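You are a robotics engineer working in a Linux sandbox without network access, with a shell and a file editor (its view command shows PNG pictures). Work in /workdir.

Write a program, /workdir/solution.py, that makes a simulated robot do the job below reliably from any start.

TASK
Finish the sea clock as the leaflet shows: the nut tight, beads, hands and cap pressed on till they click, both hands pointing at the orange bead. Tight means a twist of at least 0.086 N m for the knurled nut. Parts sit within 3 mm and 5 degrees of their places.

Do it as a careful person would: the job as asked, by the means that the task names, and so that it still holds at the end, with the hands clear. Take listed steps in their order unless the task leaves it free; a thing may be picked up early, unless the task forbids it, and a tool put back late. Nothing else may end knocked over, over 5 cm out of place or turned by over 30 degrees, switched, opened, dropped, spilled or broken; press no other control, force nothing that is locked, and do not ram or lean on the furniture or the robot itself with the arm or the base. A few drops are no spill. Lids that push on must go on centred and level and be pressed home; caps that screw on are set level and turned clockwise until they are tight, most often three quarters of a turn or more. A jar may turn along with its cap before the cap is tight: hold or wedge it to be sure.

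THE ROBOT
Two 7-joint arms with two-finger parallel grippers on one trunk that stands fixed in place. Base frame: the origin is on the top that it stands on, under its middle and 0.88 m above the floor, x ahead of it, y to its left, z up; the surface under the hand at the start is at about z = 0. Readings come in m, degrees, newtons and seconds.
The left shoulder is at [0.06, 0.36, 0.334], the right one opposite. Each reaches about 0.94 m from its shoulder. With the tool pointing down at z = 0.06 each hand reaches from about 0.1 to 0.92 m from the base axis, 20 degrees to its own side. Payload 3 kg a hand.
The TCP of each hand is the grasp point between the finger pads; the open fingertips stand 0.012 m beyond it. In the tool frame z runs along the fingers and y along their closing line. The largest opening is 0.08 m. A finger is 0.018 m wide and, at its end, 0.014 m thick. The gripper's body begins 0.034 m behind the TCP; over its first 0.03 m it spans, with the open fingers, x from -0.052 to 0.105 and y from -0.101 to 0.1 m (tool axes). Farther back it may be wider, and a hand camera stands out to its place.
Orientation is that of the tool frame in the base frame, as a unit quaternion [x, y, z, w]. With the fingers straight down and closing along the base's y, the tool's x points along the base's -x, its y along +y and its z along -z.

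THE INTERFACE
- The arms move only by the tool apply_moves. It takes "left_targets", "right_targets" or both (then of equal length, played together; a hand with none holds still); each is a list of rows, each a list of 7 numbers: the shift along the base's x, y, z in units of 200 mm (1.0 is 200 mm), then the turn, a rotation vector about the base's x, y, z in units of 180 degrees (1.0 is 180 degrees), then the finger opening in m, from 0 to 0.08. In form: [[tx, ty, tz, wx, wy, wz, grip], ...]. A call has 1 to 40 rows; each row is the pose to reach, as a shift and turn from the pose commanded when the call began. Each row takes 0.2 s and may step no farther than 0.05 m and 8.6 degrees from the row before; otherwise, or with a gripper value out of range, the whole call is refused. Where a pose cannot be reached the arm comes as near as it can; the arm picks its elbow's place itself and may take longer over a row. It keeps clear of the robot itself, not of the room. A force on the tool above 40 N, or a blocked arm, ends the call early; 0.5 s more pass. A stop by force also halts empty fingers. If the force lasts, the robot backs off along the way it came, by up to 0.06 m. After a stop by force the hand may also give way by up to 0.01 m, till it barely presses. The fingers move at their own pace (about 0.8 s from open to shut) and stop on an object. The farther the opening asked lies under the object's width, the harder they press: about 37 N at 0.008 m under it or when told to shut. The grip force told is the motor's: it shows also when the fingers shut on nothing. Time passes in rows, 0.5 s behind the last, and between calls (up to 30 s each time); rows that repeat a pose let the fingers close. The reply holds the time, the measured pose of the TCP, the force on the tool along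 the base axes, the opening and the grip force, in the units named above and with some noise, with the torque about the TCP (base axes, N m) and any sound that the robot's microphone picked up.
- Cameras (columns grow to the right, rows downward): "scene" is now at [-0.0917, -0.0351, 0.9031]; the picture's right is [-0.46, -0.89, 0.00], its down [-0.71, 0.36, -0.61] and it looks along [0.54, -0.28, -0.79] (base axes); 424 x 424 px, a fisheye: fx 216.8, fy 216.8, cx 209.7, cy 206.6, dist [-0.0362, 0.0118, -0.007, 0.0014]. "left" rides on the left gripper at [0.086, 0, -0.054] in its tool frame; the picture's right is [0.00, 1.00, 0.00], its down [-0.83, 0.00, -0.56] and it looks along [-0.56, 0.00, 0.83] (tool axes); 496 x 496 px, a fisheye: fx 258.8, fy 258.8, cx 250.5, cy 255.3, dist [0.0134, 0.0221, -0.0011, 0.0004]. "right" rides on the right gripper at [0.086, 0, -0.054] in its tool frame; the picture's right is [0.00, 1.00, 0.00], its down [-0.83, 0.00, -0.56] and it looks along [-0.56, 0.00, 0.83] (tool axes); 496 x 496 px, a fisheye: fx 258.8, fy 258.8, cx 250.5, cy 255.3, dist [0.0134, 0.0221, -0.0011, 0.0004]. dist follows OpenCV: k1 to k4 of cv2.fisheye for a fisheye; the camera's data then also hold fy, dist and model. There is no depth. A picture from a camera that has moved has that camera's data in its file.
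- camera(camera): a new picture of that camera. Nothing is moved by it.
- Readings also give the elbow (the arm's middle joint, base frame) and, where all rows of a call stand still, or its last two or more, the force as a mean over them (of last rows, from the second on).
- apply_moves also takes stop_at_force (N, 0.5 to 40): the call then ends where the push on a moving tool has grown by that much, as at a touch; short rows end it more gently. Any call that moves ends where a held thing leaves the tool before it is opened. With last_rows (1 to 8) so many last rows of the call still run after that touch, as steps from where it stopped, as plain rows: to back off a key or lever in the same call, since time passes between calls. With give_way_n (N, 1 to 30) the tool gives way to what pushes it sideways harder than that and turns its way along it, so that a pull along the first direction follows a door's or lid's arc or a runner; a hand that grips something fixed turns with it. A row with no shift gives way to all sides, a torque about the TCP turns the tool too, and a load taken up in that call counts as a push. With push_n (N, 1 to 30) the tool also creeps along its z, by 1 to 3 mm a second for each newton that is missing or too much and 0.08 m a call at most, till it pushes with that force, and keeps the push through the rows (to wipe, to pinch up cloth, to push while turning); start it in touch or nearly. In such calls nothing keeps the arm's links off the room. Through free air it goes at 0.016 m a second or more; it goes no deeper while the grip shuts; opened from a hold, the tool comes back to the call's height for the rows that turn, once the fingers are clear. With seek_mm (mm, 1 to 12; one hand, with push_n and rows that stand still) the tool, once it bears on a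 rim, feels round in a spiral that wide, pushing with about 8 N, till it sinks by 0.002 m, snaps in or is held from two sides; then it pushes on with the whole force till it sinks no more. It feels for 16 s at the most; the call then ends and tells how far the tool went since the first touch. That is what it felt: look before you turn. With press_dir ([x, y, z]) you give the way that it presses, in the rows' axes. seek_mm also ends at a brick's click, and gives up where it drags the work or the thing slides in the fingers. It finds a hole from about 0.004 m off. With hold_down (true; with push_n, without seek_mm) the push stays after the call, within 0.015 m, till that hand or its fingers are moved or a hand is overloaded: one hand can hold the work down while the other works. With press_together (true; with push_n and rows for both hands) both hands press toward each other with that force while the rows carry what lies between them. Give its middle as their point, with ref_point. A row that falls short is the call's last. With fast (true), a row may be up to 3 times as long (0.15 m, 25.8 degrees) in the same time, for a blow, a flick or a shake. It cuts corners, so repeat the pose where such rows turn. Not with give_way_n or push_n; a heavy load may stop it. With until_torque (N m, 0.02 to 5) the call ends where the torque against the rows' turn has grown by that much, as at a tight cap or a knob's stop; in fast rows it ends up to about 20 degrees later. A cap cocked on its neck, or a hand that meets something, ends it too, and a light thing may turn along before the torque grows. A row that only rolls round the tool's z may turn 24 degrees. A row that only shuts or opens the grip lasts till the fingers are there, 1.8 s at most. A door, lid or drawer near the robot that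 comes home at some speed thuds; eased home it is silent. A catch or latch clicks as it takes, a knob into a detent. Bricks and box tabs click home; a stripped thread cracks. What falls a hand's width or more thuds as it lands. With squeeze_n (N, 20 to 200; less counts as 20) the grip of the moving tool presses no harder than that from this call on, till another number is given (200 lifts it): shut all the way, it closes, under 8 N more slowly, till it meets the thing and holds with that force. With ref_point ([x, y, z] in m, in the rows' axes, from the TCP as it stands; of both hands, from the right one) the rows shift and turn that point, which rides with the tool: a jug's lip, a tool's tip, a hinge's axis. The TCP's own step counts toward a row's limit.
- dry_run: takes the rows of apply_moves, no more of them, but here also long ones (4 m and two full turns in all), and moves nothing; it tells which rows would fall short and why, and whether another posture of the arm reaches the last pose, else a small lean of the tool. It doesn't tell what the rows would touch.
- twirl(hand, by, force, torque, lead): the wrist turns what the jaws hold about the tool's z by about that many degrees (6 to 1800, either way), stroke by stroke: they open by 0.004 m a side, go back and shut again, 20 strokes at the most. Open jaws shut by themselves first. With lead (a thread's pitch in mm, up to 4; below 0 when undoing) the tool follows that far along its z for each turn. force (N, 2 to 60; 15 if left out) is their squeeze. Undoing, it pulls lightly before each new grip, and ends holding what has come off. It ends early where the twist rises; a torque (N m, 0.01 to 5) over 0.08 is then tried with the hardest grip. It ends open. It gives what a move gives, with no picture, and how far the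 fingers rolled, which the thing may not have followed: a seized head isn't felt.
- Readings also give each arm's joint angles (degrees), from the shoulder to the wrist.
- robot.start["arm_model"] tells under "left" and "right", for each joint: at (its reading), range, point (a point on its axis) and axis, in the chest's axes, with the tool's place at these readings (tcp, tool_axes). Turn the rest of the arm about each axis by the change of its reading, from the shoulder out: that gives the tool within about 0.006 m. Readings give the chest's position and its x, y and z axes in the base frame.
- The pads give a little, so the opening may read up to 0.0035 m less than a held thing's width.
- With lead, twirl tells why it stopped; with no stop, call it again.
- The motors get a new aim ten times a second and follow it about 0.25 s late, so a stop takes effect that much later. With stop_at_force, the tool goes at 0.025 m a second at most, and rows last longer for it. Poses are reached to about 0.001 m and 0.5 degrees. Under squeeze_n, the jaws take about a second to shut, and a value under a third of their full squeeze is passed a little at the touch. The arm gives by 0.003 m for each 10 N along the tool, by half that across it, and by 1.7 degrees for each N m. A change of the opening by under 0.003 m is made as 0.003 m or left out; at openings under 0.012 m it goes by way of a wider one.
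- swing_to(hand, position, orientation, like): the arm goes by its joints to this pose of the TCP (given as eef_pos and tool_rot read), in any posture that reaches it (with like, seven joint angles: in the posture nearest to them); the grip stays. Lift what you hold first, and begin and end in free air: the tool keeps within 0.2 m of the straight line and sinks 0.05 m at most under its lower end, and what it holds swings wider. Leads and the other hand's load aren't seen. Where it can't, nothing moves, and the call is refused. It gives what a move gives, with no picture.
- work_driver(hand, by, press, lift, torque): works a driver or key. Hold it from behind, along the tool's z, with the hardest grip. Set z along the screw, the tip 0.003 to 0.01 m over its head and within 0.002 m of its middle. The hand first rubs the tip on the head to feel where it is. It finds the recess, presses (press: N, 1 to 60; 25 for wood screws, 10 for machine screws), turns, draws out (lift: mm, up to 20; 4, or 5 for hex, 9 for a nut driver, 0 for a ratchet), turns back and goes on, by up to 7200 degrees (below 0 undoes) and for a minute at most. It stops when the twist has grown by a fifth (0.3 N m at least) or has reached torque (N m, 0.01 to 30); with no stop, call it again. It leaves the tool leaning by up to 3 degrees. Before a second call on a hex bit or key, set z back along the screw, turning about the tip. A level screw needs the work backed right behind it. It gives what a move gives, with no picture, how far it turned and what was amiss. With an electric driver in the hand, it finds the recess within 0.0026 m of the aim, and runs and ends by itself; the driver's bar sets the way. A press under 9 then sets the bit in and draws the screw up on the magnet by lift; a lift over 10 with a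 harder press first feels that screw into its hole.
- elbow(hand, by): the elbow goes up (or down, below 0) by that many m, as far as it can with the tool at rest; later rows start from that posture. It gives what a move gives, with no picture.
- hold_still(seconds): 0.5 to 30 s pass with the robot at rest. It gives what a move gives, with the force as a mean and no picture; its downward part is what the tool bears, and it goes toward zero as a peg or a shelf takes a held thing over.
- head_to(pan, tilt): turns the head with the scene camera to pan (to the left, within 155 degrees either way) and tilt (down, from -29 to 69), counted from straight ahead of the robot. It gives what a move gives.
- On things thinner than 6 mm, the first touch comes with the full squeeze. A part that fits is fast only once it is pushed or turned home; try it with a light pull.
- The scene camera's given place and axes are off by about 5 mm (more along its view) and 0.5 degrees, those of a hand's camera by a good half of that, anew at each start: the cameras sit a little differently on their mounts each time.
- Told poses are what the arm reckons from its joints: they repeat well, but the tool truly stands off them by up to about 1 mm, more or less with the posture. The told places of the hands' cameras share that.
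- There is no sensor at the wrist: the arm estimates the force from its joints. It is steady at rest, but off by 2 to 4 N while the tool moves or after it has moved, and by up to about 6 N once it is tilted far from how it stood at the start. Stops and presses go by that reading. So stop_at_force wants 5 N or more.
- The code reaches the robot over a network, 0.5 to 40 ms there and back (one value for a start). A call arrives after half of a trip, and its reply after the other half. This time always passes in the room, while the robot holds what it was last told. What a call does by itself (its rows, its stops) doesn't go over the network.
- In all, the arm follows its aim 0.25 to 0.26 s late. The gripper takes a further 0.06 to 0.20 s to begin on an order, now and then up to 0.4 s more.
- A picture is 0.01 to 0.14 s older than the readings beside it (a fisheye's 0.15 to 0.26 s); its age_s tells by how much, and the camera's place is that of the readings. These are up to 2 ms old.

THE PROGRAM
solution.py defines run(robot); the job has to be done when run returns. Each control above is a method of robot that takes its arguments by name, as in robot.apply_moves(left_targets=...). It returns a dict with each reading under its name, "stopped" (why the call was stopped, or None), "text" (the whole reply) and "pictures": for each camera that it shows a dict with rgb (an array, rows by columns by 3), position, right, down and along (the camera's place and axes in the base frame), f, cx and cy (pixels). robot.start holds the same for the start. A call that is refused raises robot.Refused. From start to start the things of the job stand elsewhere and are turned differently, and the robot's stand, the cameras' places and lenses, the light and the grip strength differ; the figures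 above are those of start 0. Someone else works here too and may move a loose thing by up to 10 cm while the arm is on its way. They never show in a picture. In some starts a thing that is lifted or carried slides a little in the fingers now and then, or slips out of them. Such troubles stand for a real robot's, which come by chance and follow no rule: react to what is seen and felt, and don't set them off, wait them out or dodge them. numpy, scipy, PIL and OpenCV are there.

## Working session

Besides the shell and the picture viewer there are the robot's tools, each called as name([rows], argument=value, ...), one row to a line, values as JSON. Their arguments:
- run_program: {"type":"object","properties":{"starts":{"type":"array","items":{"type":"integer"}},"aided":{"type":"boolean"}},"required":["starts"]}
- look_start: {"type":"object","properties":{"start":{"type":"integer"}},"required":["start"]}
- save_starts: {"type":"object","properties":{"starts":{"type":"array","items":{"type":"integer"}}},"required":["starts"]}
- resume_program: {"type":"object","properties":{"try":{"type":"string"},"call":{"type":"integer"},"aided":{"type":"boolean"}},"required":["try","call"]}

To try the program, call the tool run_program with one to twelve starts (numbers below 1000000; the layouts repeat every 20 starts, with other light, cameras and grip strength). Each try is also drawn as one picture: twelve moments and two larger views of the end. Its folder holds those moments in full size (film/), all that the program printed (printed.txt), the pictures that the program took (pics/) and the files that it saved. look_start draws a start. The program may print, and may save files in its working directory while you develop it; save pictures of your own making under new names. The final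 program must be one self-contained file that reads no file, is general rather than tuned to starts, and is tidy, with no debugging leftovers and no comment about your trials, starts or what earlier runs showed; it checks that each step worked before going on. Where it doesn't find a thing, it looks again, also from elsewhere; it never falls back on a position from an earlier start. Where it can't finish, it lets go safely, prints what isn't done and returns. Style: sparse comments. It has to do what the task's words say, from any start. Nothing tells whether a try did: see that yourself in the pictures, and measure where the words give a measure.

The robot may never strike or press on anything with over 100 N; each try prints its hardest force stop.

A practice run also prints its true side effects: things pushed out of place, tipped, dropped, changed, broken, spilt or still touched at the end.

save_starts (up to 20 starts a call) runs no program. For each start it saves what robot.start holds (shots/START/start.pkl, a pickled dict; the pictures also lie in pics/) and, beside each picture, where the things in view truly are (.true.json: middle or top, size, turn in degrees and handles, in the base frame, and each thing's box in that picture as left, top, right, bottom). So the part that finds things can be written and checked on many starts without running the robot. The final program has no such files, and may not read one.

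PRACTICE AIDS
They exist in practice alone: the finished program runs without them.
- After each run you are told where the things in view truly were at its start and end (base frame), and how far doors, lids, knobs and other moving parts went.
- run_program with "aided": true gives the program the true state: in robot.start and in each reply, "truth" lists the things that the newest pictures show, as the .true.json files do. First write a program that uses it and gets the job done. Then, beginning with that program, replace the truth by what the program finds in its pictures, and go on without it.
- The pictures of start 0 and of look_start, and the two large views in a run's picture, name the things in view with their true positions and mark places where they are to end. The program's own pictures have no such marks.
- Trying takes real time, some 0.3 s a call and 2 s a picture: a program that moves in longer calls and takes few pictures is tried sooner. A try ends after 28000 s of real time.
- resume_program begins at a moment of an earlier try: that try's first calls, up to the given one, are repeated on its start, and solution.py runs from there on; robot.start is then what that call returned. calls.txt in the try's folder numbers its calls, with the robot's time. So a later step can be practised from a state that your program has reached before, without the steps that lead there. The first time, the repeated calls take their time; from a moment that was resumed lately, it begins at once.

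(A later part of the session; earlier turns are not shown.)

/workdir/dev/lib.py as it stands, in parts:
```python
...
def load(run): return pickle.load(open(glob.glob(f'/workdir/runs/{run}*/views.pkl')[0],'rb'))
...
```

```bash
cd /workdir && cat dev/lib.py dev/xarm.py dev/xops.py dev/ex13.py dev/mont.py
```

```text
import glob, pickle, sys, os, time
for f in sorted(glob.glob('/workdir/src/[a-y]_*.py')): exec(compile(open(f).read(), f, 'exec'))
np.set_printoptions(suppress=True, precision=4, linewidth=200)
def save(n, im): cv2.imwrite(n, cv2.cvtColor(np.clip(im,0,255).astype(np.uint8), cv2.COLOR_RGB2BGR) if im.ndim == 3 else np.clip(im,0,255).astype(np.uint8))
def tile(ims, cols):
    h=max(i.shape[0] for i in ims); w=max(i.shape[1] for i in ims)
    rows=(len(ims)+cols-1)//cols
    M=np.zeros((rows*h,cols*w,3),np.uint8)
    for k,i in enumerate(ims):
        if i.ndim==2: i=np.dstack([i]*3)
        M[(k//cols)*h:(k//cols)*h+i.shape[0],(k%cols)*w:(k%cols)*w+i.shape[1]]=np.clip(i,0,255)
    return M
def label(im, t, col=(255,255,0)):
    im=np.ascontiguousarray(np.clip(im,0,255).astype(np.uint8))
    if im.ndim==2: im=np.dstack([im]*3)
    cv2.putText(im,str(t),(2,12),cv2.FONT_HERSHEY_SIMPLEX,0.4,col,1); return im
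def load(run): return pickle.load(open(glob.glob(f'/workdir/runs/{run}*/views.pkl')[0],'rb'))
def truth(v):
    t=v['truth']; return t['things'] if isinstance(t,dict) else t

import pickle
LOG = []
class Arm:
    def __init__(s, robot, hand):
        s.robot, s.hand = robot, hand
        s.chain = Chain(robot.start, hand)
        s.read(robot.start); s.grip = min(0.08, s.width); s.aim, s.aim_R = s.pos.copy(), s.R
        s.yaw, s.pitch = 0.0, 0.0
    def read(s, r):
        h = s.hand; s.reply = r
        s.pos = np.array(r[h + '_eef_pos']); s.R = Rotation.from_quat(r[h + '_tool_rot']).as_matrix()
        s.q = np.array(r[h + '_joint angles']); s.width = r[h + '_grip_width']; s.force = np.array(r[h + '_force']); s.torque = np.array(r[h + '_ft_torque'])
    def show(s, tag):
        r = s.reply; h = s.hand
        keep = [l for l in r['text'].split('\n') if not l.startswith(('left_', 'right_', 'chest', 'head', 'left j', 'right j', 't:', 'stops so far'))]
        print(tag, h[0], 't', r['t'], r[h + '_eef_pos'], 'aim-', np.round((s.pos - s.aim) * 1000, 1), np.round(rotvec(s.R @ s.aim_R.T), 1), 'q', np.round(s.q).astype(int), 'F', r[h + '_force'], 'Tz', r[h + '_ft_torque'][2], 'w', r[h + '_grip_width'], keep or '')
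    def swing(s, p, yaw, pitch=0.0, tag='swing'):
        p = np.array(p, float); q = s.chain.inverse(p, yaw, pitch); R = attitude(yaw, pitch)
        if q is None: print('no ik', p, yaw, pitch); raise Failed
        s.read(s.robot.swing_to(hand=s.hand, position=list(p), orientation=list(Rotation.from_matrix(R).as_quat()), like=list(q)))
        s.aim, s.aim_R, s.yaw, s.pitch = p, R, yaw, pitch
        s.show(tag + ' like' + str(np.round(q).astype(int)))
    def move(s, p=None, grip=None, step=0.02, hold=0, roll=0.0, rate=22, lead_in=0, tag=None, **kw):
        p = s.aim if p is None else np.array(p, float)
        if grip is not None: s.grip = grip
        n = int(max(1, np.ceil(np.linalg.norm(p - s.aim) / step), np.ceil(abs(roll) / rate)))
        rows = [[0] * 6 + [s.grip]] * lead_in + [list((p - s.aim) * k / n / 0.2) + [0, 0, roll * k / n / 180, s.grip] for k in range(1, n + 1)]
        rows += [rows[-1]] * hold
        s.read(s.robot.apply_moves(**{s.hand + '_targets': rows}, **kw))
        s.aim, s.aim_R = p, turn(UP, roll) @ s.aim_R
        if tag: s.show(tag)
        if s.reply['stopped']: s.aim, s.aim_R = s.pos.copy(), s.R
        return s.reply['stopped']
    def pic(s, tag='', name=None):
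        r = s.robot.camera(camera=s.hand)
        v = dict(r['pictures'][s.hand]); v['hand'] = s.hand; v['tag'] = tag; v['truth'] = r.get('truth')
        v['state'] = {k: x for k, x in s.reply.items() if k not in ('pictures', 'truth')}
        LOG.append(v)
        if name:
            for n in name.split(','): print('   truth', [(x['name'], x['centre'], x['yaw'], x['tilt'], x['foot_top_z']) for x in things(r, n)])
        return v
def things(r, name):
    t = r['truth']; t = t['things'] if isinstance(t, dict) else t
    return [x for x in t if x['name'] == name]
def dump(): pickle.dump(LOG, open('views.pkl', 'wb'))
def pick(A, name, z, yaw, idx=0, grip=0.026, squeeze=30, near=None):
    for k in range(3):
        v = A.pic(); ts = things(v, name)
        t = ts[idx] if near is None else min(ts, key=lambda x: flat_distance(x['centre'], near))
        p = np.array(t['centre'])
        if 'hand' in name: p = p - heading(t['yaw'] + 90) * (t['size'][1] / 2 - 0.008 if t['size'][1] > t['size'][0] else t['size'][0] / 2 - 0.008)
        A.move(grip=grip)
        A.swing(at_height(p, 0.11), yaw); A.pic(name + ' above')
        A.move(at_height(p, 0.045), hold=2); A.pic(name + ' near')
        A.move(at_height(p, z), step=0.003, stop_at_force=8, hold=2, tag='at ' + name)
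        A.move(grip=0.0, squeeze_n=squeeze, tag='grip'); A.pic(name + ' held', name)
        A.move(at_height(p, 0.12), step=0.01, hold=4, tag='lift')
        if A.width > 0.005: return p
def locate(A, mount, clock):
    v = View(A.pic('clock'), mount)
    clock, _, e = fit_clock([(v, find_dots(v, clock, 0.006, 6))], clock)
    print('   clock', np.round(clock.centre * 1000, 2), round(clock.noon, 2), np.round(e, 1))
    return clock
def brief(A, name, near):
    v = A.pic(name); ts = things(v, name)
    if ts:
        t = min(ts, key=lambda x: flat_distance(x['centre'], near)); print('    truth', t['centre'], 'yaw', t['yaw'], 'tilt', t['tilt'], t['foot_top_z'])
def run(robot):
    R = Arm(robot, 'right'); R.grip = 0.032
    mount = np.r_[np.array([-0.5086, 0.1446, 2.063]) / 1000, np.radians([-0.0473, -0.4326, 0.272])]
    clock = Clock([0.2885, -0.0108, 0.0357], -1)
    try:
        for name, near, hour, off in (('orange hour bead', (0.342, 0.276), 0, 0), ('white hour bead', (0.273, 0.249), 3, 0.001), ('white hour bead', (0.241, 0.165), 6, 0.002)):
            print('=====', name, off)
            R.swing([0.3, 0.12, 0.14], 30)
            pick(R, name, 0.024, 30, near=near)
            R.swing(at_height(clock.centre, 0.12), 30); R.move(hold=2)
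            clock = locate(R, mount, clock)
            pin = clock.at(hour, PIN_RADIUS) + off * heading(120)
            R.move(at_height(pin, 0.11)); R.move(at_height(pin, 0.063), step=0.01, hold=2, tag='over'); brief(R, name, pin)
            for z in np.arange(0.058, 0.040, -0.0012):
                R.move(at_height(pin, z), step=0.0006, tag='z%.4f' % z)
                if R.force[2] > 30: break
            brief(R, name, pin)
            R.move(at_height(pin, R.pos[2]), step=0.002, tag='ease')
            R.move(grip=0.026, tag='open'); R.move(at_height(pin, 0.12), hold=2); brief(R, name, pin)
    finally:
        dump()
import sys, cv2, numpy as np
def mont(ims, cols, out):
    h=max(i.shape[0] for i in ims); w=max(i.shape[1] for i in ims)
    rows=(len(ims)+cols-1)//cols
    M=np.zeros((rows*h,cols*w,3),np.uint8)
    for k,i in enumerate(ims): M[(k//cols)*h:(k//cols)*h+i.shape[0],(k%cols)*w:(k%cols)*w+i.shape[1]]=i
    cv2.imwrite(out,M)
if __name__=='__main__':
    out,cols,sc,rot=sys.argv[1],int(sys.argv[2]),float(sys.argv[3]),int(sys.argv[4])
    ims=[]
    for f in sys.argv[5:]:
        i=cv2.imread(f)
        if rot: i=cv2.rotate(i,cv2.ROTATE_180)
        i=cv2.resize(i,None,fx=sc,fy=sc,interpolation=cv2.INTER_CUBIC if sc>1 else cv2.INTER_AREA)
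        cv2.putText(i,f.split('/')[-1][:-4],(3,14),0,0.5,(0,255,255),1)
        ims.append(i)
    mont(ims,cols,out)
```

```bash
cd /workdir && ls start0/pics shots/0 shots/0/pics runs/015_start13 runs/015_start13/pics | head -80; cat shots/13/pics/000_scene.true.json | head -c 5000
```

```text
runs/015_start13:
calls.txt
film
film.png
pics
printed.txt
solution.py
views.pkl

runs/015_start13/pics:
000_left.json
000_left.png
000_right.json
000_right.png
000_scene.json
000_scene.png
007_right.json
007_right.png
009_right.json
009_right.png
012_right.json
012_right.png
014_right.json
014_right.png
016_right.json
016_right.png
019_right.json
019_right.png
021_right.json
021_right.png
023_right.json
023_right.png
027_right.json
027_right.png
029_right.json
029_right.png
033_right.json
033_right.png
038_right.json
038_right.png
043_right.json
043_right.png
045_right.json
045_right.png
048_right.json
048_right.png
051_right.json
051_right.png
056_right.json
056_right.png
059_right.json
059_right.png
066_right.json
066_right.png

shots/0:
pics
start.pkl

shots/0/pics:
000_left.json
000_left.png
000_left.true.json
000_right.json
000_right.png
000_right.true.json
000_scene.json
000_scene.png
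000_scene.true.json

start0/pics:
000_left.json
000_left.png
000_right.json
000_right.png
000_scene.json
000_scene.png
{"time_s": 0.0, "things": [{"name": "clock face", "centre": [0.289, -0.01, 0.041], "size": [0.164, 0.164, 0.064], "yaw": -90.0, "tilt": 0, "foot_top_z": [0.009, 0.073], "box": [196, 177, 234, 213]}, {"name": "washer", "centre": [0.353, 0.125, 0.019], "size": [0.023, 0.023, 0.003], "yaw": -90.0, "tilt": 0, "foot_top_z": [0.017, 0.02]}, {"name": "knurled nut", "centre": [0.297, 0.125, 0.014], "size": [0.024, 0.024, 0.009], "yaw": -90.0, "tilt": 0, "foot_top_z": [0.009, 0.018]}, {"name": "short hand", "centre": [0.293, -0.134, 0.014], "size": [0.016, 0.054, 0.01], "yaw": -134.0, "tilt": 0, "foot_top_z": [0.009, 0.019]}, {"name": "long hand", "centre": [0.29, -0.25, 0.014], "size": [0.016, 0.078, 0.01], "yaw": 102.0, "tilt": 0, "foot_top_z": [0.009, 0.019]}, {"name": "spindle cap", "centre": [0.201, -0.279, 0.015], "size": [0.013, 0.013, 0.012], "yaw": -37.0, "tilt": 0, "foot_top_z": [0.009, 0.021]}, {"name": "orange hour bead", "centre": [0.342, 0.276, 0.015], "size": [0.015, 0.015, 0.012], "yaw": -77.0, "tilt": 0, "foot_top_z": [0.009, 0.021]}, {"name": "white hour bead", "centre": [0.373, 0.208, 0.015], "size": [0.015, 0.015, 0.012], "yaw": 89.0, "tilt": 0, "foot_top_z": [0.009, 0.021]}, {"name": "white hour bead", "centre": [0.273, 0.249, 0.015], "size": [0.015, 0.015, 0.012], "yaw": 11.0, "tilt": 0, "foot_top_z": [0.009, 0.021]}, {"name": "white hour bead", "centre": [0.241, 0.165, 0.015], "size": [0.015, 0.015, 0.012], "yaw": 35.0, "tilt": 0, "foot_top_z": [0.009, 0.021]}, {"name": "resin stirrer head", "centre": [0.396, 0.45, 0.299], "handles": [[0.353, 0.45, 0.357]], "moves": "slides", "axis": [0.0, 0.0, -1.0], "now": 0.0, "shut_open": [0.0, 0.11], "box":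 [79, 122, 112, 161]}, {"name": "resin stirrer plug", "centre": [0.673, 0.35, 0.24], "size": [0.036, 0.04, 0.043], "yaw": -90.0, "tilt": 90, "foot_top_z": [0.22, 0.26]}, {"name": "paint shaker rubber cup", "centre": [0.453, 0.23, 0.082], "moves": "slides", "axis": [0.0, 0.0, -1.0], "now": -0.0, "shut_open": [0.0, 0.004], "box": [157, 151, 169, 162]}, {"name": "resin stirrer paddle", "centre": [0.348, 0.45, 0.184], "moves": "turns", "axis": [0.0, 0.0, 1.0], "pivot": [0.348, 0.45, 0.2], "now": 0.0, "shut_open": [0.0, 360.0]}, {"name": "paint shaker plug", "centre": [0.673, 0.15, 0.24], "size": [0.036, 0.04, 0.043], "yaw": -90.0, "tilt": 90, "foot_top_z": [0.22, 0.26], "box": [176, 96, 185, 108]}, {"name": "paint shaker", "centre": [0.453, 0.23, 0.035], "size": [0.114, 0.114, 0.07], "yaw": -90.0, "tilt": 0, "foot_top_z": [0.0, 0.07], "box": [154, 151, 177, 176]}]}
```

View /workdir/start0/pics/000_left.png

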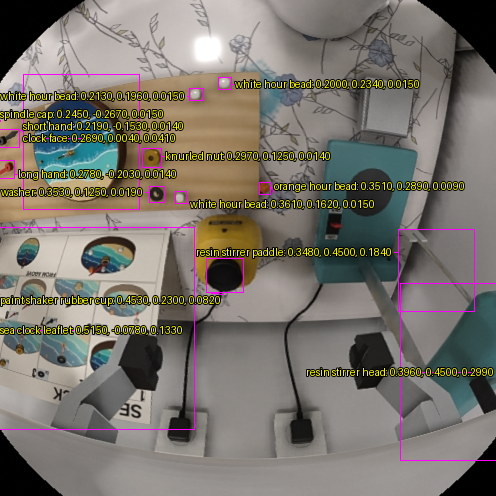

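```bash
cd /workdir && cat dev/ex10.py dev/ex11.py dev/ex12.py; cat runs/017_start13/printed.txt | cut -c1-260 | tail -70
```

```text
def run(robot):
    L, R = Arm(robot, 'left'), Arm(robot, 'right')
    try:
        L.move(L.aim + [-0.03, 0, 0.06]); L.move(L.aim + [-0.1, 0, 0.04])
        L.swing([0.3, 0.36, 0.62], 0)
        R.move([0.3, R.aim[1], 0.36], step=0.04)
        c = np.array([0.289, -0.010, 0])
        R.swing([0.3, 0, 0.3], 0, 25); R.pic('survey')
        for yaw, pitch, z, off in ((0, 0, .12, 0), (90, 0, .12, 0), (180, 0, .12, 0), (240, 0, .12, 0), (120, 30, .13, 0.02), (45, 30, .13, 0.02), (60, -10, .11, 0)):
            R.swing(c + [0, 0, z] + off * heading(yaw), yaw, pitch); R.pic('calib')
        R.move(grip=0.032)
        R.swing([0.353, 0.125, 0.1], 0); R.pic('washer')
        R.move([0.353, 0.125, 0.045], hold=2, tag='near'); R.pic('washer')
        R.move([0.353, 0.125, 0.0275], step=0.003, stop_at_force=8, hold=2, tag='at washer')
        R.move(grip=0.0, squeeze_n=20, tag='grip'); R.pic('washer held', 'washer')
        R.move([0.353, 0.125, 0.12], step=0.01)
        R.swing(c + [0, 0, 0.12], 0)
        R.move(c + [0, 0, 0.092], hold=2, tag='over'); R.pic('washer over', 'washer')
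        R.move(c + [0, 0, 0.051], step=0.002, stop_at_force=6, tag='down')
        R.move(grip=0.032, tag='open')
        R.move(c + [0, 0, 0.12], hold=2); R.pic('washer on', 'washer,clock face')
        R.swing([0.297, 0.125, 0.1], 0); R.pic('nut')
        R.move([0.297, 0.125, 0.045], hold=2, tag='near'); R.pic('nut')
        R.move([0.297, 0.125, 0.0245], step=0.003, stop_at_force=8, hold=2, tag='at nut')
        R.move(grip=0.0, squeeze_n=30, tag='grip'); R.pic('nut held', 'knurled nut')
        R.move([0.297, 0.125, 0.12], step=0.01)
        R.swing(c + [0, 0, 0.12], 220)
        R.move(c + [0, 0, 0.092], hold=2, tag='over'); R.pic('nut over', 'knurled nut')
        R.move(c + [0, 0, 0.052], step=0.0015, stop_at_force=6, tag='down'); R.pic('nut down', 'knurled nut')
        z = R.pos[2]
        for k in range(14):
            R.move(c + [0, 0, z - 0.003], step=0.001, tag='press')
            stop = R.move(c + [0, 0, z - 0.0036], roll=-216, rate=12, until_torque=0.25, tag='turn')
            z = R.pos[2]
            R.move(c + [0, 0, z], step=0.002, tag='ease')
            R.move(grip=0.032)
            R.move(roll=(220 - bearing(-R.aim_R[:, 0])) % 360, tag='back'); R.pic('nut turning', 'knurled nut,clock face')
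            if stop: break
            R.move(grip=0.0, tag='shut')
        R.move(c + [0, 0, 0.12], hold=2, tag='up'); R.pic('nut on')
    finally:
        dump()
def run(robot):
    R = Arm(robot, 'right'); R.grip = 0.0
    try:
        R.show('begin'); R.pic('', 'knurled nut')
        for z in (0.04, 0.06, 0.08, 0.1, 0.12):
            R.move([0.297, 0.125, z], step=0.01, tag='lift'); R.pic('', 'knurled nut')
        for k in range(3):
            R.read(robot.hold_still(seconds=3)); R.show('still'); R.pic('', 'knurled nut')
        c = np.array([0.289, -0.010, 0])
        R.swing(c + [0, 0, 0.12], 220); R.pic('', 'knurled nut')
    finally:
        dump()
def run(robot):
    R = Arm(robot, 'right'); R.grip = 0.0
    c = np.array([0.289, -0.010, 0])
    try:
        pick(R, 'knurled nut', 0.0245, 0, grip=0.032)
        R.swing(c + [0, 0, 0.12], 220)
        assert R.width > 0.01
        R.move(c + [0, 0, 0.092], hold=2, tag='over'); R.pic('nut over', 'knurled nut')
        R.move(c + [0, 0, 0.052], step=0.0015, stop_at_force=6, tag='down'); R.pic('nut down', 'knurled nut')
        z = R.pos[2]
        for k in range(14):
            R.move(c + [0, 0, z - 0.003], step=0.001, tag='press')
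            stop = R.move(c + [0, 0, z - 0.0036], roll=-216, rate=12, until_torque=0.3, tag='turn')
            z = R.pos[2]
            R.move(c + [0, 0, z], step=0.002, tag='ease')
            R.move(grip=0.032, tag='open')
            R.move(roll=(220 - bearing(-R.aim_R[:, 0])) % 360, tag='back'); R.pic('nut turning', 'knurled nut,clock face')
            if stop and k > 7: break
            R.move(grip=0.0, tag='shut')
        R.move(c + [0, 0, 0.12], hold=2, tag='up'); R.pic('nut on')
    finally:
        dump()
ease r t 131.9 [0.2897, -0.0097, 0.0567] aim- [0.7 0.3 0.1] [0.3 0.2 0. ] q [105  22 -40 149  44  20  20] F [1.8, 0.6, 1.0] Tz 0.14 w 0.0231 
open r t 132.8 [0.2889, -0.0097, 0.0565] aim- [-0.1  0.3 -0.1] [0.3 0.1 0. ] q [105  21 -40 149  44  20  21] F [-0.5, -0.2, 0.8] Tz 0.11 w 0.0323 
back r t 135.3 [0.289, -0.0099, 0.0567] aim- [0.  0.1 0.1] [0.  0.  0.7] q [  58   15    0  152    1   14 -164] F [-0.1, 0.5, 0.3] Tz 0.13 w 0.0323 
   truth [('knurled nut', [0.289, -0.01, 0.046], 8.0, 0, [0.042, 0.051])]
   truth [('clock face', [0.289, -0.01, 0.041], -90.0, 0, [0.009, 0.073])]
shut r t 136.4 [0.289, -0.0099, 0.0567] aim- [0.  0.1 0.1] [-0.  0. -0.] q [  58   15   -1  152    1   14 -164] F [-0.5, 1.2, 0.6] Tz 0.15 w 0.0228 
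press r t 137.7 [0.289, -0.0098, 0.0566] aim- [0.  0.2 3. ] [-0.  -0.  -0.1] q [  58   15   -1  152    1   14 -164] F [-2.2, -1.4, 8.9] Tz 0.12 w 0.0228 
turn r t 143.4 [0.2888, -0.0095, 0.0561] aim- [-0.2  0.5  3.1] [ 0.2 -0.1  0. ] q [106  22 -40 149  45  20  20] F [-2.9, -0.5, 11.2] Tz 0.11 w 0.0218 
ease r t 144.3 [0.2888, -0.0098, 0.0562] aim- [-0.2  0.2  0.1] [ 0.2 -0.1  0.1] q [106  22 -40 149  45  20  20] F [-0.7, 3.6, 0.9] Tz 0.1 w 0.0218 
open r t 145.2 [0.2889, -0.0099, 0.0561] aim- [-0.1  0.1  0. ] [ 0.2 -0.1  0.1] q [106  22 -40 149  45  20  20] F [-0.5, 0.9, 1.1] Tz 0.1 w 0.032 
back r t 147.8 [0.2892, -0.0098, 0.056] aim- [ 0.2  0.2 -0.1] [-0.1 -0.4  0.2] q [  59   15   -2  152    1   13 -164] F [-2.0, 0.3, -0.2] Tz 0.14 w 0.032 
   truth [('knurled nut', [0.289, -0.01, 0.045], 160.0, 0, [0.041, 0.05])]
   truth [('clock face', [0.289, -0.01, 0.041], -90.0, 0, [0.009, 0.073])]
shut r t 148.7 [0.2892, -0.0098, 0.0561] aim- [0.2 0.2 0. ] [-0.  -0.3  0.1] q [  59   15   -2  152    1   13 -164] F [-2.6, 0.7, -0.1] Tz 0.16 w 0.0221 
press r t 150.0 [0.2893, -0.0097, 0.056] aim- [0.3 0.3 2.9] [ 0.2 -0.4 -0. ] q [  59   15   -2  152    1   13 -164] F [-1.0, -2.3, 7.6] Tz 0.15 w 0.0221 
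turn r t 154.9 [0.2893, -0.0096, 0.0555] aim- [0.3 0.4 3. ] [-0.1 -0.1  0.2] q [107  22 -41 148  46  20  19] F [0.6, -0.8, 11.2] Tz 0.12 w 0.0218 
ease r t 155.8 [0.2892, -0.0096, 0.0556] aim- [0.2 0.4 0.1] [-0.1 -0.1  0.2] q [107  22 -41 148  46  20  20] F [2.2, 1.4, 0.8] Tz 0.17 w 0.0218 
open r t 156.7 [0.289, -0.0098, 0.0554] aim- [ 0.   0.2 -0.1] [-0.1 -0.1  0.2] q [107  22 -41 148  46  20  20] F [-0.6, 0.9, 1.0] Tz 0.13 w 0.032 
back r t 159.2 [0.2892, -0.0095, 0.0555] aim- [0.2 0.5 0. ] [-0.2 -0.2  0.6] q [  60   15   -2  152    2   14 -165] F [-0.3, 1.1, 0.7] Tz 0.1 w 0.032 
   truth [('knurled nut', [0.289, -0.01, 0.045], -61.0, 0, [0.04, 0.049])]
   truth [('clock face', [0.289, -0.01, 0.041], -90.0, 0, [0.009, 0.073])]
shut r t 160.2 [0.289, -0.0097, 0.0556] aim- [0.  0.3 0.1] [-0.2 -0.2 -0. ] q [  60   15   -3  152    2   14 -165] F [0.0, 0.1, 1.3] Tz 0.08 w 0.0228 
press r t 161.5 [0.289, -0.0097, 0.0555] aim- [0.  0.3 3. ] [-0.1 -0.1 -0. ] q [  60   15   -2  152    2   13 -165] F [-1.6, -2.2, 9.3] Tz 0.06 w 0.0228 
turn r t 165.6 [0.2894, -0.0097, 0.0548] aim- [0.4 0.3 2.9] [ 0.2 -0.   0. ] q [107  23 -41 148  47  20  19] F [-1.6, -2.2, 11.9] Tz 0.02 w 0.0228 
ease r t 166.5 [0.2893, -0.0097, 0.0548] aim- [0.3 0.3 0. ] [ 0.2 -0.1  0.1] q [107  23 -41 148  47  20  19] F [0.1, 0.1, 2.1] Tz 0.07 w 0.0228 
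open r t 167.4 [0.2892, -0.0099, 0.0546] aim- [ 0.2  0.1 -0.2] [ 0.2 -0.1  0.1] q [107  23 -41 148  47  20  19] F [-0.4, 0.4, 1.4] Tz 0.01 w 0.0326 
back r t 169.9 [0.2887, -0.01, 0.0547] aim- [-0.3  0.  -0.1] [-0.1 -0.   0.4] q [  59   15   -2  152    2   14 -165] F [-0.8, 1.1, 0.8] Tz 0.14 w 0.0326 
   truth [('knurled nut', [0.289, -0.01, 0.044], 81.0, 0, [0.04, 0.049])]
   truth [('clock face', [0.289, -0.01, 0.041], -90.0, 0, [0.009, 0.073])]
shut r t 171.0 [0.2887, -0.0101, 0.0547] aim- [-0.3 -0.1 -0.1] [-0.1 -0.   0.2] q [  59   15   -2  152    2   14 -165] F [-0.7, 1.1, 0.9] Tz 0.18 w 0.0231 
press r t 172.3 [0.2887, -0.0101, 0.0547] aim- [-0.3 -0.1  2.9] [-0.1 -0.   0.2] q [  59   15   -2  152    2   13 -165] F [-2.5, -1.4, 9.5] Tz 0.2 w 0.0231 
turn r t 176.4 [0.2896, -0.0095, 0.0543] aim- [0.6 0.5 3.1] [ 0.3 -0.1  0.2] q [108  23 -42 148  48  21  18] F [1.2, 1.3, 9.8] Tz 0.04 w 0.0231 
ease r t 177.3 [0.2892, -0.0099, 0.0543] aim- [0.2 0.1 0. ] [ 0.3 -0.1  0.4] q [108  23 -42 148  48  20  18] F [2.0, 2.6, 0.6] Tz 0.09 w 0.0231 
open r t 178.7 [0.2882, -0.0099, 0.0544] aim- [-0.8  0.1  0.1] [ 0.3 -0.1 -0.2] q [108  23 -42 148  48  20  18] F [0.0, 0.4, 1.4] Tz 0.02 w 0.0323 
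back r t 181.2 [0.2882, -0.0103, 0.0541] aim- [-0.8 -0.3 -0.2] [-0.1 -0.   0.3] q [  62   15   -4  152    4   13 -167] F [-0.2, -0.5, -0.5] Tz 0.32 w 0.0323 
   truth [('knurled nut', [0.289, -0.01, 0.044], -135.0, 0, [0.039, 0.048])]
   truth [('clock face', [0.289, -0.01, 0.041], -90.0, 0, [0.009, 0.073])]
shut r t 182.2 [0.2883, -0.01, 0.0544] aim- [-0.7  0.   0.1] [-0.2 -0.1  0.2] q [  62   15   -4  152    4   13 -167] F [0.0, -0.6, -0.1] Tz 0.32 w 0.0231 
press r t 183.5 [0.2883, -0.01, 0.0543] aim- [-0.7  0.   3. ] [-0.2 -0.1  0.2] q [  62   15   -4  152    4   13 -166] F [-1.5, -3.1, 8.3] Tz 0.27 w 0.0231 
turn r t 187.6 [0.2892, -0.0096, 0.0538] aim- [0.2 0.4 3.1] [ 0.  -0.  -0.1] q [109  24 -43 148  49  21  18] F [-3.0, -0.6, 11.8] Tz 0.16 w 0.0231 
ease r t 188.5 [0.2892, -0.0096, 0.0538] aim- [0.2 0.4 0. ] [ 0.  -0.  -0.1] q [109  24 -43 148  49  21  18] F [-0.5, 1.8, 0.6] Tz 0.18 w 0.0231 
open r t 189.4 [0.2893, -0.0096, 0.0537] aim- [ 0.3  0.4 -0.1] [ 0.  -0.  -0.2] q [109  24 -43 148  49  21  18] F [0.0, 1.2, 0.9] Tz 0.11 w 0.0323 
back r t 191.9 [0.289, -0.0095, 0.0535] aim- [ 0.   0.5 -0.3] [ 0.3 -0.2  0.3] q [  62   16   -4  152    5   12 -167] F [-0.9, 0.3, 0.5] Tz 0.08 w 0.0323 
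   truth [('knurled nut', [0.289, -0.01, 0.043], 9.0, 0, [0.039, 0.048])]
   truth [('clock face', [0.289, -0.01, 0.041], -90.0, 0, [0.009, 0.073])]
shut r t 192.8 [0.2891, -0.0094, 0.0537] aim- [ 0.1  0.6 -0.1] [-0.1 -0.3  0.1] q [  63   16   -5  151    5   13 -167] F [-1.2, 0.6, 1.1] Tz 0.09 w 0.0224 
press r t 194.1 [0.2891, -0.0094, 0.0537] aim- [0.1 0.6 2.9] [ 0.1 -0.2  0.1] q [  62   16   -5  152    5   13 -167] F [-3.0, 0.2, 8.5] Tz 0.08 w 0.0224 
turn r t 199.8 [0.2882, -0.0095, 0.0531] aim- [-0.8  0.5  2.9] [ 0.2 -0.1  0.4] q [110  24 -43 148  50  21  16] F [-3.9, -2.9, 11.7] Tz 0.06 w 0.0218 
ease r t 200.8 [0.2882, -0.0095, 0.0531] aim- [-0.8  0.5  0. ] [ 0.2 -0.1  0.1] q [110  24 -44 148  50  21  17] F [0.7, -0.1, 1.3] Tz -0.02 w 0.0218 
open r t 201.7 [0.2884, -0.0108, 0.0533] aim- [-0.6 -0.8  0.2] [ 0.2 -0.1  0.1] q [110  24 -44 148  50  21  16] F [-0.3, 0.4, 0.9] Tz -0.08 w 0.0316 
back r t 204.3 [0.2886, -0.0098, 0.0527] aim- [-0.4  0.2 -0.4] [ 0.2 -0.2  0.2] q [  63   16   -5  152    6   12 -168] F [-0.6, 0.4, 0.9] Tz 0.26 w 0.0316 
   truth [('knurled nut', [0.289, -0.01, 0.042], 161.0, 0, [0.038, 0.047])]
   truth [('clock face', [0.289, -0.01, 0.041], -90.0, 0, [0.009, 0.073])]
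shut r t 205.2 [0.2887, -0.0096, 0.053] aim- [-0.3  0.4 -0.1] [-0.2 -0.2  0.2] q [  63   16   -5  151    5   13 -167] F [0.1, 0.4, 1.5] Tz 0.35 w 0.0224 
press r t 206.5 [0.2887, -0.0096, 0.053] aim- [-0.3  0.4  2.9] [-0.1 -0.3  0.2] q [  63   16   -5  151    5   13 -167] F [-1.8, -2.3, 9.7] Tz 0.33 w 0.0224 
turn r t 211.9 [0.2901, -0.0092, 0.0532] aim- [1.1 0.8 3.7] [0.4 0.1 0.2] q [109  24 -43 148  50  21  16] F [-1.5, 0.5, 12.9] Tz 0.23 w 0.0231 
ease r t 212.8 [0.2899, -0.0097, 0.0532] aim- [0.9 0.3 0. ] [0.3 0.  0. ] q [109  24 -43 148  50  21  16] F [1.3, 2.8, -0.3] Tz 0.16 w 0.0231 
open r t 214.2 [0.2887, -0.0099, 0.0532] aim- [-0.3  0.1  0. ] [ 0.3  0.  -0.1] q [110  24 -43 148  50  21  16] F [-0.5, 0.6, -0.4] Tz 0.17 w 0.032 
back r t 216.8 [0.2885, -0.0099, 0.0535] aim- [-0.5  0.1  0.3] [ 0.1 -0.2  0.1] q [  64   16   -6  152    7   13 -168] F [-0.1, 1.1, 0.4] Tz 0.13 w 0.032 
   truth [('knurled nut', [0.289, -0.01, 0.042], 147.0, 0, [0.038, 0.047])]
   truth [('clock face', [0.289, -0.01, 0.041], -90.0, 0, [0.009, 0.073])]
shut r t 217.9 [0.2885, -0.0098, 0.0536] aim- [-0.5  0.2  0.4] [ 0.1 -0.2 -0. ] q [  64   16   -6  152    7   13 -168] F [-0.5, 1.4, 0.6] Tz 0.06 w 0.0221 
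press r t 219.2 [0.2885, -0.0098, 0.0535] aim- [-0.5  0.2  3.3] [ 0.1 -0.2 -0.1] q [  64   16   -6  152    7   13 -168] F [-2.0, -1.0, 9.2] Tz 0.03 w 0.0221 
turn r t 220.2 [0.2894, -0.0093, 0.0532] aim- [0.4 0.7 3.6] [   0.6    0.2 -153. ] q [  65   16   -6  152    7   13 -160] F [1.0, 1.7, 0.2] Tz 0.06 w 0.0218 ['stopped in row 3 (right hand): the torque grew by the amount asked; the commanded pose is now the mea
ease r t 220.9 [0.2889, -0.0098, 0.0532] aim- [-0.1  0.2  0. ] [-0.   0.1 -0.2] q [  65   16   -6  152    7   13 -159] F [2.7, 2.1, 0.1] Tz -0.02 w 0.0218 
open r t 222.0 [0.2889, -0.0098, 0.0531] aim- [-0.1  0.2 -0.1] [-0.   0.1 -0.2] q [  65   16   -6  152    7   13 -159] F [0.4, 0.7, 0.2] Tz -0.12 w 0.032 
back r t 222.7 [0.289, -0.0098, 0.053] aim- [ 0.   0.2 -0.2] [-0.  -0.  -0.1] q [  62   16   -4  152    5   12 -167] F [-0.1, 0.1, 1.3] Tz 0.03 w 0.032 
   truth [('knurled nut', [0.288, -0.01, 0.042], 146.0, 0, [0.038, 0.047])]
   truth [('clock face', [0.288, -0.01, 0.041], -91.0, 0, [0.009, 0.073])]
up r t 224.4 [0.2895, -0.0099, 0.1196] aim- [ 0.5  0.1 -0.4] [-0.  -0.  -0.2] q [  63    3   -6  153    0   23 -163] F [-1.1, 1.1, 0.4] Tz 0.17 w 0.032 
```

```bash
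cd /workdir && python3 - <<'E'
import json,glob
for s in range(20):
    seen={}
    for cam in ('scene','left','right'):
        for t in json.load(open(f'shots/{s}/pics/000_{cam}.true.json'))['things']:
            if any(k in t['name'] for k in ('clock face','washer','nut','hand','cap','bead')) and 'centre' in t:
                seen[(t['name'],tuple(t['centre']))]=t
    print(s)
    for (n,c),t in sorted(seen.items()): print('   ',n,c,t.get('yaw'),t.get('tilt'),t.get('foot_top_z'))
E
```

```text
0
    clock face (0.269, 0.004, 0.041) 94.0 0 [0.009, 0.073]
    knurled nut (0.297, 0.125, 0.014) -90.0 0 [0.009, 0.018]
    long hand (0.278, -0.203, 0.014) -169.0 0 [0.009, 0.019]
    orange hour bead (0.351, 0.289, 0.009) 3.0 43 [-0.002, 0.02]
    short hand (0.219, -0.153, 0.014) 10.0 0 [0.009, 0.019]
    spindle cap (0.245, -0.267, 0.015) -25.0 0 [0.009, 0.021]
    washer (0.353, 0.125, 0.019) -90.0 0 [0.017, 0.02]
    white hour bead (0.2, 0.234, 0.015) 41.0 0 [0.009, 0.021]
    white hour bead (0.213, 0.196, 0.015) 82.0 0 [0.009, 0.021]
    white hour bead (0.361, 0.162, 0.015) 25.0 0 [0.009, 0.021]
1
    clock face (0.271, -0.011, 0.041) 28.0 0 [0.009, 0.073]
    knurled nut (0.297, 0.125, 0.014) -90.0 0 [0.009, 0.018]
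    long hand (0.33, -0.234, 0.014) -78.0 0 [0.009, 0.019]
    orange hour bead (0.297, 0.306, 0.006) 15.0 180 [0.0, 0.012]
    short hand (0.177, -0.164, 0.014) 103.0 0 [0.009, 0.019]
    spindle cap (0.267, -0.292, 0.015) 45.0 0 [0.009, 0.021]
    washer (0.353, 0.125, 0.019) -90.0 0 [0.017, 0.02]
    white hour bead (0.204, 0.181, 0.015) -165.0 0 [0.009, 0.021]
    white hour bead (0.21, 0.228, 0.015) 102.0 0 [0.009, 0.021]
    white hour bead (0.372, 0.192, 0.015) 66.0 0 [0.009, 0.021]
2
    clock face (0.246, 0.01, 0.041) 5.0 0 [0.009, 0.073]
    knurled nut (0.297, 0.125, 0.014) -90.0 0 [0.009, 0.018]
    long hand (0.328, -0.195, 0.014) -90.0 0 [0.009, 0.019]
    orange hour bead (0.367, 0.29, 0.006) 178.0 0 [0.0, 0.012]
    short hand (0.244, -0.147, 0.014) -13.0 0 [0.009, 0.019]
    spindle cap (0.264, -0.297, 0.015) 116.0 0 [0.009, 0.021]
    washer (0.353, 0.125, 0.019) -90.0 0 [0.017, 0.02]
    white hour bead (0.201, 0.144, 0.015) 64.0 0 [0.009, 0.021]
    white hour bead (0.236, 0.216, 0.015) 95.0 0 [0.009, 0.021]
    white hour bead (0.359, 0.169, 0.015) 75.0 0 [0.009, 0.021]
3
    clock face (0.289, 0.04, 0.041) -90.0 0 [0.009, 0.073]
    knurled nut (0.272, 0.169, 0.014) -54.0 0 [0.009, 0.018]
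    long hand (0.336, -0.197, 0.014) -76.0 0 [0.009, 0.019]
    orange hour bead (0.353, 0.295, 0.015) -90.0 0 [0.009, 0.021]
    short hand (0.333, -0.086, 0.014) 25.0 0 [0.009, 0.019]
    spindle cap (0.22, -0.239, 0.015) 86.0 0 [0.009, 0.021]
    washer (0.353, 0.175, 0.019) -90.0 0 [0.017, 0.02]
    white hour bead (0.189, 0.286, 0.015) -103.0 0 [0.009, 0.021]
    white hour bead (0.218, 0.216, 0.015) 12.0 0 [0.009, 0.021]
    white hour bead (0.368, 0.241, 0.015) 81.0 0 [0.009, 0.021]
4
    clock face (0.23, -0.007, 0.041) -21.0 0 [0.009, 0.073]
    knurled nut (0.276, 0.14, 0.014) -19.0 0 [0.009, 0.018]
    long hand (0.228, -0.22, 0.014) 87.0 0 [0.009, 0.019]
    orange hour bead (0.308, 0.289, 0.006) 107.0 0 [0.0, 0.012]
    short hand (0.178, -0.172, 0.014) 49.0 0 [0.009, 0.019]
    spindle cap (0.177, -0.304, 0.006) -74.0 0 [0.0, 0.012]
    washer (0.353, 0.125, 0.019) -90.0 0 [0.017, 0.02]
    white hour bead (0.195, 0.275, 0.015) -167.0 0 [0.009, 0.021]
    white hour bead (0.202, 0.194, 0.015) 98.0 0 [0.009, 0.021]
    white hour bead (0.333, 0.18, 0.015) 168.0 0 [0.009, 0.021]
5
    clock face (0.237, 0.002, 0.041) -97.0 0 [0.009, 0.073]
    knurled nut (0.307, 0.134, 0.014) 170.0 0 [0.009, 0.018]
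    long hand (0.32, -0.189, 0.014) -90.0 0 [0.009, 0.019]
    orange hour bead (0.349, 0.251, 0.015) -90.0 0 [0.009, 0.021]
    short hand (0.276, -0.128, 0.014) -90.0 0 [0.009, 0.019]
    spindle cap (0.236, -0.292, 0.015) -19.0 0 [0.009, 0.021]
    washer (0.348, 0.131, 0.019) -90.0 0 [0.017, 0.02]
    white hour bead (0.196, 0.164, 0.015) 159.0 0 [0.009, 0.021]
    white hour bead (0.228, 0.24, 0.015) -166.0 0 [0.009, 0.021]
    white hour bead (0.334, 0.207, 0.015) 72.0 0 [0.009, 0.021]
6
    clock face (0.217, -0.003, 0.041) -72.0 0 [0.009, 0.073]
    knurled nut (0.277, 0.143, 0.014) 123.0 0 [0.009, 0.018]
    long hand (0.328, -0.195, 0.014) -90.0 0 [0.009, 0.019]
    orange hour bead (0.353, 0.245, 0.015) -90.0 0 [0.009, 0.021]
    short hand (0.323, -0.145, 0.014) -47.0 0 [0.009, 0.019]
    spindle cap (0.173, -0.284, 0.006) -87.0 90 [-0.003, 0.015]
    washer (0.353, 0.125, 0.019) -90.0 0 [0.017, 0.02]
    white hour bead (0.227, 0.263, 0.015) -77.0 0 [0.009, 0.021]
    white hour bead (0.228, 0.167, 0.015) -33.0 0 [0.009, 0.021]
    white hour bead (0.373, 0.167, 0.015) -109.0 0 [0.009, 0.021]
7
    clock face (0.248, -0.003, 0.041) -92.0 0 [0.009, 0.073]
    knurled nut (0.254, 0.147, 0.014) -66.0 0 [0.009, 0.018]
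    long hand (0.28, -0.19, 0.014) -92.0 0 [0.009, 0.019]
    orange hour bead (0.301, 0.271, 0.015) -101.0 0 [0.009, 0.021]
    short hand (0.228, -0.124, 0.014) 98.0 0 [0.009, 0.019]
    spindle cap (0.224, -0.23, 0.015) -71.0 0 [0.009, 0.021]
    washer (0.318, 0.129, 0.019) -92.0 0 [0.017, 0.02]
    white hour bead (0.196, 0.285, 0.015) 169.0 0 [0.009, 0.021]
    white hour bead (0.215, 0.247, 0.015) -38.0 0 [0.009, 0.021]
    white hour bead (0.31, 0.187, 0.015) -103.0 0 [0.009, 0.021]
8
    clock face (0.282, -0.018, 0.041) 76.0 0 [0.009, 0.073]
    knurled nut (0.297, 0.125, 0.014) -90.0 0 [0.009, 0.018]
    long hand (0.269, -0.185, 0.014) 5.0 0 [0.009, 0.019]
    orange hour bead (0.353, 0.245, 0.015) -90.0 0 [0.009, 0.021]
    short hand (0.2, -0.156, 0.014) -102.0 0 [0.009, 0.019]
    spindle cap (0.211, -0.279, 0.015) -61.0 0 [0.009, 0.021]
    washer (0.353, 0.125, 0.019) -90.0 0 [0.017, 0.02]
    white hour bead (0.211, 0.192, 0.015) 47.0 0 [0.009, 0.021]
    white hour bead (0.25, 0.315, 0.007) -7.0 85 [-0.003, 0.018]
    white hour bead (0.345, 0.21, 0.015) 155.0 0 [0.009, 0.021]
9
    clock face (0.271, -0.042, 0.041) -179.0 0 [0.009, 0.073]
    knurled nut (0.281, 0.076, 0.014) 22.0 0 [0.009, 0.018]
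    long hand (0.328, -0.245, 0.014) -90.0 0 [0.009, 0.019]
    orange hour bead (0.325, 0.221, 0.015) 9.0 0 [0.009, 0.021]
    short hand (0.263, -0.187, 0.014) -117.0 0 [0.009, 0.019]
    spindle cap (0.21, -0.299, 0.015) 30.0 0 [0.009, 0.021]
    washer (0.353, 0.075, 0.019) -90.0 0 [0.017, 0.02]
    white hour bead (0.209, 0.195, 0.015) -111.0 0 [0.009, 0.021]
    white hour bead (0.255, 0.115, 0.015) 18.0 0 [0.009, 0.021]
    white hour bead (0.353, 0.137, 0.015) -90.0 0 [0.009, 0.021]
10
    clock face (0.257, 0.307, 0.041) 93.0 0 [0.009, 0.073]
    knurled nut (0.297, 0.425, 0.014) -90.0 0 [0.009, 0.018]
    long hand (0.291, 0.103, 0.014) 151.0 0 [0.009, 0.019]
    orange hour bead (0.368, 0.559, 0.015) 77.0 0 [0.009, 0.021]
    short hand (0.202, 0.153, 0.014) -67.0 0 [0.009, 0.019]
    spindle cap (0.222, 0.051, 0.015) 11.0 0 [0.009, 0.021]
    washer (0.353, 0.425, 0.019) -90.0 0 [0.017, 0.02]
    white hour bead (0.171, 0.57, 0.007) 126.0 85 [-0.003, 0.018]
    white hour bead (0.279, 0.512, 0.015) 64.0 0 [0.009, 0.021]
    white hour bead (0.34, 0.508, 0.015) 34.0 0 [0.009, 0.021]
11
    clock face (0.249, 0.002, 0.041) -83.0 0 [0.009, 0.073]
    knurled nut (0.297, 0.125, 0.014) -90.0 0 [0.009, 0.018]
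    long hand (0.319, -0.191, 0.014) 38.0 0 [0.009, 0.019]
    orange hour bead (0.361, 0.293, 0.007) 164.0 85 [-0.003, 0.018]
    short hand (0.19, -0.143, 0.018) -108.0 35 [-0.002, 0.038]
    spindle cap (0.21, -0.226, 0.015) -72.0 0 [0.009, 0.021]
    washer (0.353, 0.125, 0.019) -90.0 0 [0.017, 0.02]
    white hour bead (0.225, 0.222, 0.015) -169.0 0 [0.009, 0.021]
    white hour bead (0.259, 0.206, 0.015) 37.0 0 [0.009, 0.021]
    white hour bead (0.347, 0.165, 0.015) 33.0 0 [0.009, 0.021]
12
    clock face (0.289, 0.04, 0.041) -90.0 0 [0.009, 0.073]
    knurled nut (0.303, 0.211, 0.014) 101.0 0 [0.009, 0.018]
    long hand (0.321, -0.198, 0.014) -102.0 0 [0.009, 0.019]
    orange hour bead (0.317, 0.365, 0.007) -2.0 90 [-0.001, 0.016]
    short hand (0.297, -0.123, 0.014) -66.0 0 [0.009, 0.019]
    spindle cap (0.261, -0.247, 0.015) -171.0 0 [0.009, 0.021]
    washer (0.353, 0.175, 0.019) -90.0 0 [0.017, 0.02]
    white hour bead (0.236, 0.319, 0.015) 125.0 0 [0.009, 0.021]
    white hour bead (0.256, 0.263, 0.015) -126.0 0 [0.009, 0.021]
    white hour bead (0.328, 0.268, 0.015) -178.0 0 [0.009, 0.021]
13
    clock face (0.289, -0.01, 0.041) -90.0 0 [0.009, 0.073]
    knurled nut (0.297, 0.125, 0.014) -90.0 0 [0.009, 0.018]
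    long hand (0.29, -0.25, 0.014) 102.0 0 [0.009, 0.019]
    orange hour bead (0.342, 0.276, 0.015) -77.0 0 [0.009, 0.021]
    short hand (0.293, -0.134, 0.014) -134.0 0 [0.009, 0.019]
    spindle cap (0.201, -0.279, 0.015) -37.0 0 [0.009, 0.021]
    washer (0.353, 0.125, 0.019) -90.0 0 [0.017, 0.02]
    white hour bead (0.241, 0.165, 0.015) 35.0 0 [0.009, 0.021]
    white hour bead (0.273, 0.249, 0.015) 11.0 0 [0.009, 0.021]
    white hour bead (0.373, 0.208, 0.015) 89.0 0 [0.009, 0.021]
14
    clock face (0.245, -0.002, 0.041) -176.0 0 [0.009, 0.073]
    knurled nut (0.275, 0.151, 0.014) 80.0 0 [0.009, 0.018]
    long hand (0.317, -0.195, 0.014) -90.0 0 [0.009, 0.019]
    orange hour bead (0.363, 0.268, 0.015) 42.0 0 [0.009, 0.021]
    short hand (0.216, -0.179, 0.014) -111.0 0 [0.009, 0.019]
    spindle cap (0.181, -0.238, 0.015) -107.0 0 [0.009, 0.021]
    washer (0.345, 0.125, 0.019) -90.0 0 [0.017, 0.02]
    white hour bead (0.199, 0.239, 0.015) 24.0 0 [0.009, 0.021]
    white hour bead (0.254, 0.207, 0.015) 100.0 0 [0.009, 0.021]
    white hour bead (0.345, 0.187, 0.015) -90.0 0 [0.009, 0.021]
15
    clock face (0.289, -0.01, 0.041) -90.0 0 [0.009, 0.073]
    knurled nut (0.284, 0.126, 0.014) -93.0 0 [0.009, 0.018]
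    long hand (0.31, -0.222, 0.014) 98.0 0 [0.009, 0.019]
    orange hour bead (0.353, 0.245, 0.015) -90.0 0 [0.009, 0.021]
    short hand (0.188, -0.144, 0.014) 65.0 0 [0.009, 0.019]
    spindle cap (0.236, -0.255, 0.015) -153.0 0 [0.009, 0.021]
    washer (0.353, 0.125, 0.019) -90.0 0 [0.017, 0.02]
    white hour bead (0.176, 0.159, 0.006) 107.0 0 [0.0, 0.012]
    white hour bead (0.222, 0.223, 0.015) -146.0 0 [0.009, 0.021]
    white hour bead (0.361, 0.173, 0.015) -170.0 0 [0.009, 0.021]
16
    clock face (0.289, -0.01, 0.041) -90.0 0 [0.009, 0.073]
    knurled nut (0.276, 0.155, 0.014) -55.0 0 [0.009, 0.018]
    long hand (0.319, -0.208, 0.014) -95.0 0 [0.009, 0.019]
    orange hour bead (0.372, 0.234, 0.015) 163.0 0 [0.009, 0.021]
    short hand (0.216, -0.178, 0.014) 136.0 0 [0.009, 0.019]
    spindle cap (0.281, -0.266, 0.015) 151.0 0 [0.009, 0.021]
    washer (0.353, 0.125, 0.019) -90.0 0 [0.017, 0.02]
    white hour bead (0.17, 0.225, 0.007) 83.0 90 [-0.001, 0.016]
    white hour bead (0.21, 0.27, 0.015) 96.0 0 [0.009, 0.021]
    white hour bead (0.334, 0.177, 0.015) 76.0 0 [0.009, 0.021]
17
    clock face (0.282, 0.053, 0.041) -89.0 0 [0.009, 0.073]
    knurled nut (0.266, 0.172, 0.014) -126.0 0 [0.009, 0.018]
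    long hand (0.323, -0.131, 0.014) -89.0 0 [0.009, 0.019]
    orange hour bead (0.342, 0.309, 0.015) -89.0 0 [0.009, 0.021]
    short hand (0.289, -0.069, 0.014) 120.0 0 [0.009, 0.019]
    spindle cap (0.182, -0.152, 0.015) -98.0 0 [0.009, 0.021]
    washer (0.344, 0.189, 0.019) -89.0 0 [0.017, 0.02]
    white hour bead (0.217, 0.278, 0.015) 93.0 0 [0.009, 0.021]
    white hour bead (0.248, 0.333, 0.015) -19.0 0 [0.009, 0.021]
    white hour bead (0.331, 0.247, 0.015) 13.0 0 [0.009, 0.021]
18
    clock face (0.289, -0.01, 0.041) -90.0 0 [0.009, 0.073]
    knurled nut (0.272, 0.106, 0.014) 167.0 0 [0.009, 0.018]
    long hand (0.328, -0.195, 0.014) -90.0 0 [0.009, 0.019]
    orange hour bead (0.332, 0.29, 0.006) -151.0 0 [0.0, 0.012]
    short hand (0.286, -0.145, 0.014) -25.0 0 [0.009, 0.019]
    washer (0.353, 0.125, 0.019) -90.0 0 [0.017, 0.02]
    white hour bead (0.209, 0.247, 0.015) -76.0 0 [0.009, 0.021]
    white hour bead (0.221, 0.208, 0.015) 45.0 0 [0.009, 0.021]
    white hour bead (0.327, 0.205, 0.015) -17.0 0 [0.009, 0.021]
19
    clock face (0.181, 0.001, 0.041) -12.0 0 [0.009, 0.073]
    knurled nut (0.242, 0.132, 0.014) -177.0 0 [0.009, 0.018]
    long hand (0.298, -0.182, 0.014) -90.0 0 [0.009, 0.019]
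    orange hour bead (0.325, 0.257, 0.015) -90.0 0 [0.009, 0.021]
    short hand (0.254, -0.121, 0.014) -90.0 0 [0.009, 0.019]
    spindle cap (0.232, -0.2, 0.015) -96.0 0 [0.009, 0.021]
    washer (0.324, 0.137, 0.019) -90.0 0 [0.017, 0.02]
    white hour bead (0.19, 0.232, 0.015) 147.0 0 [0.009, 0.021]
    white hour bead (0.203, 0.285, 0.015) 8.0 0 [0.009, 0.021]
    white hour bead (0.327, 0.219, 0.015) -36.0 0 [0.009, 0.021]
```

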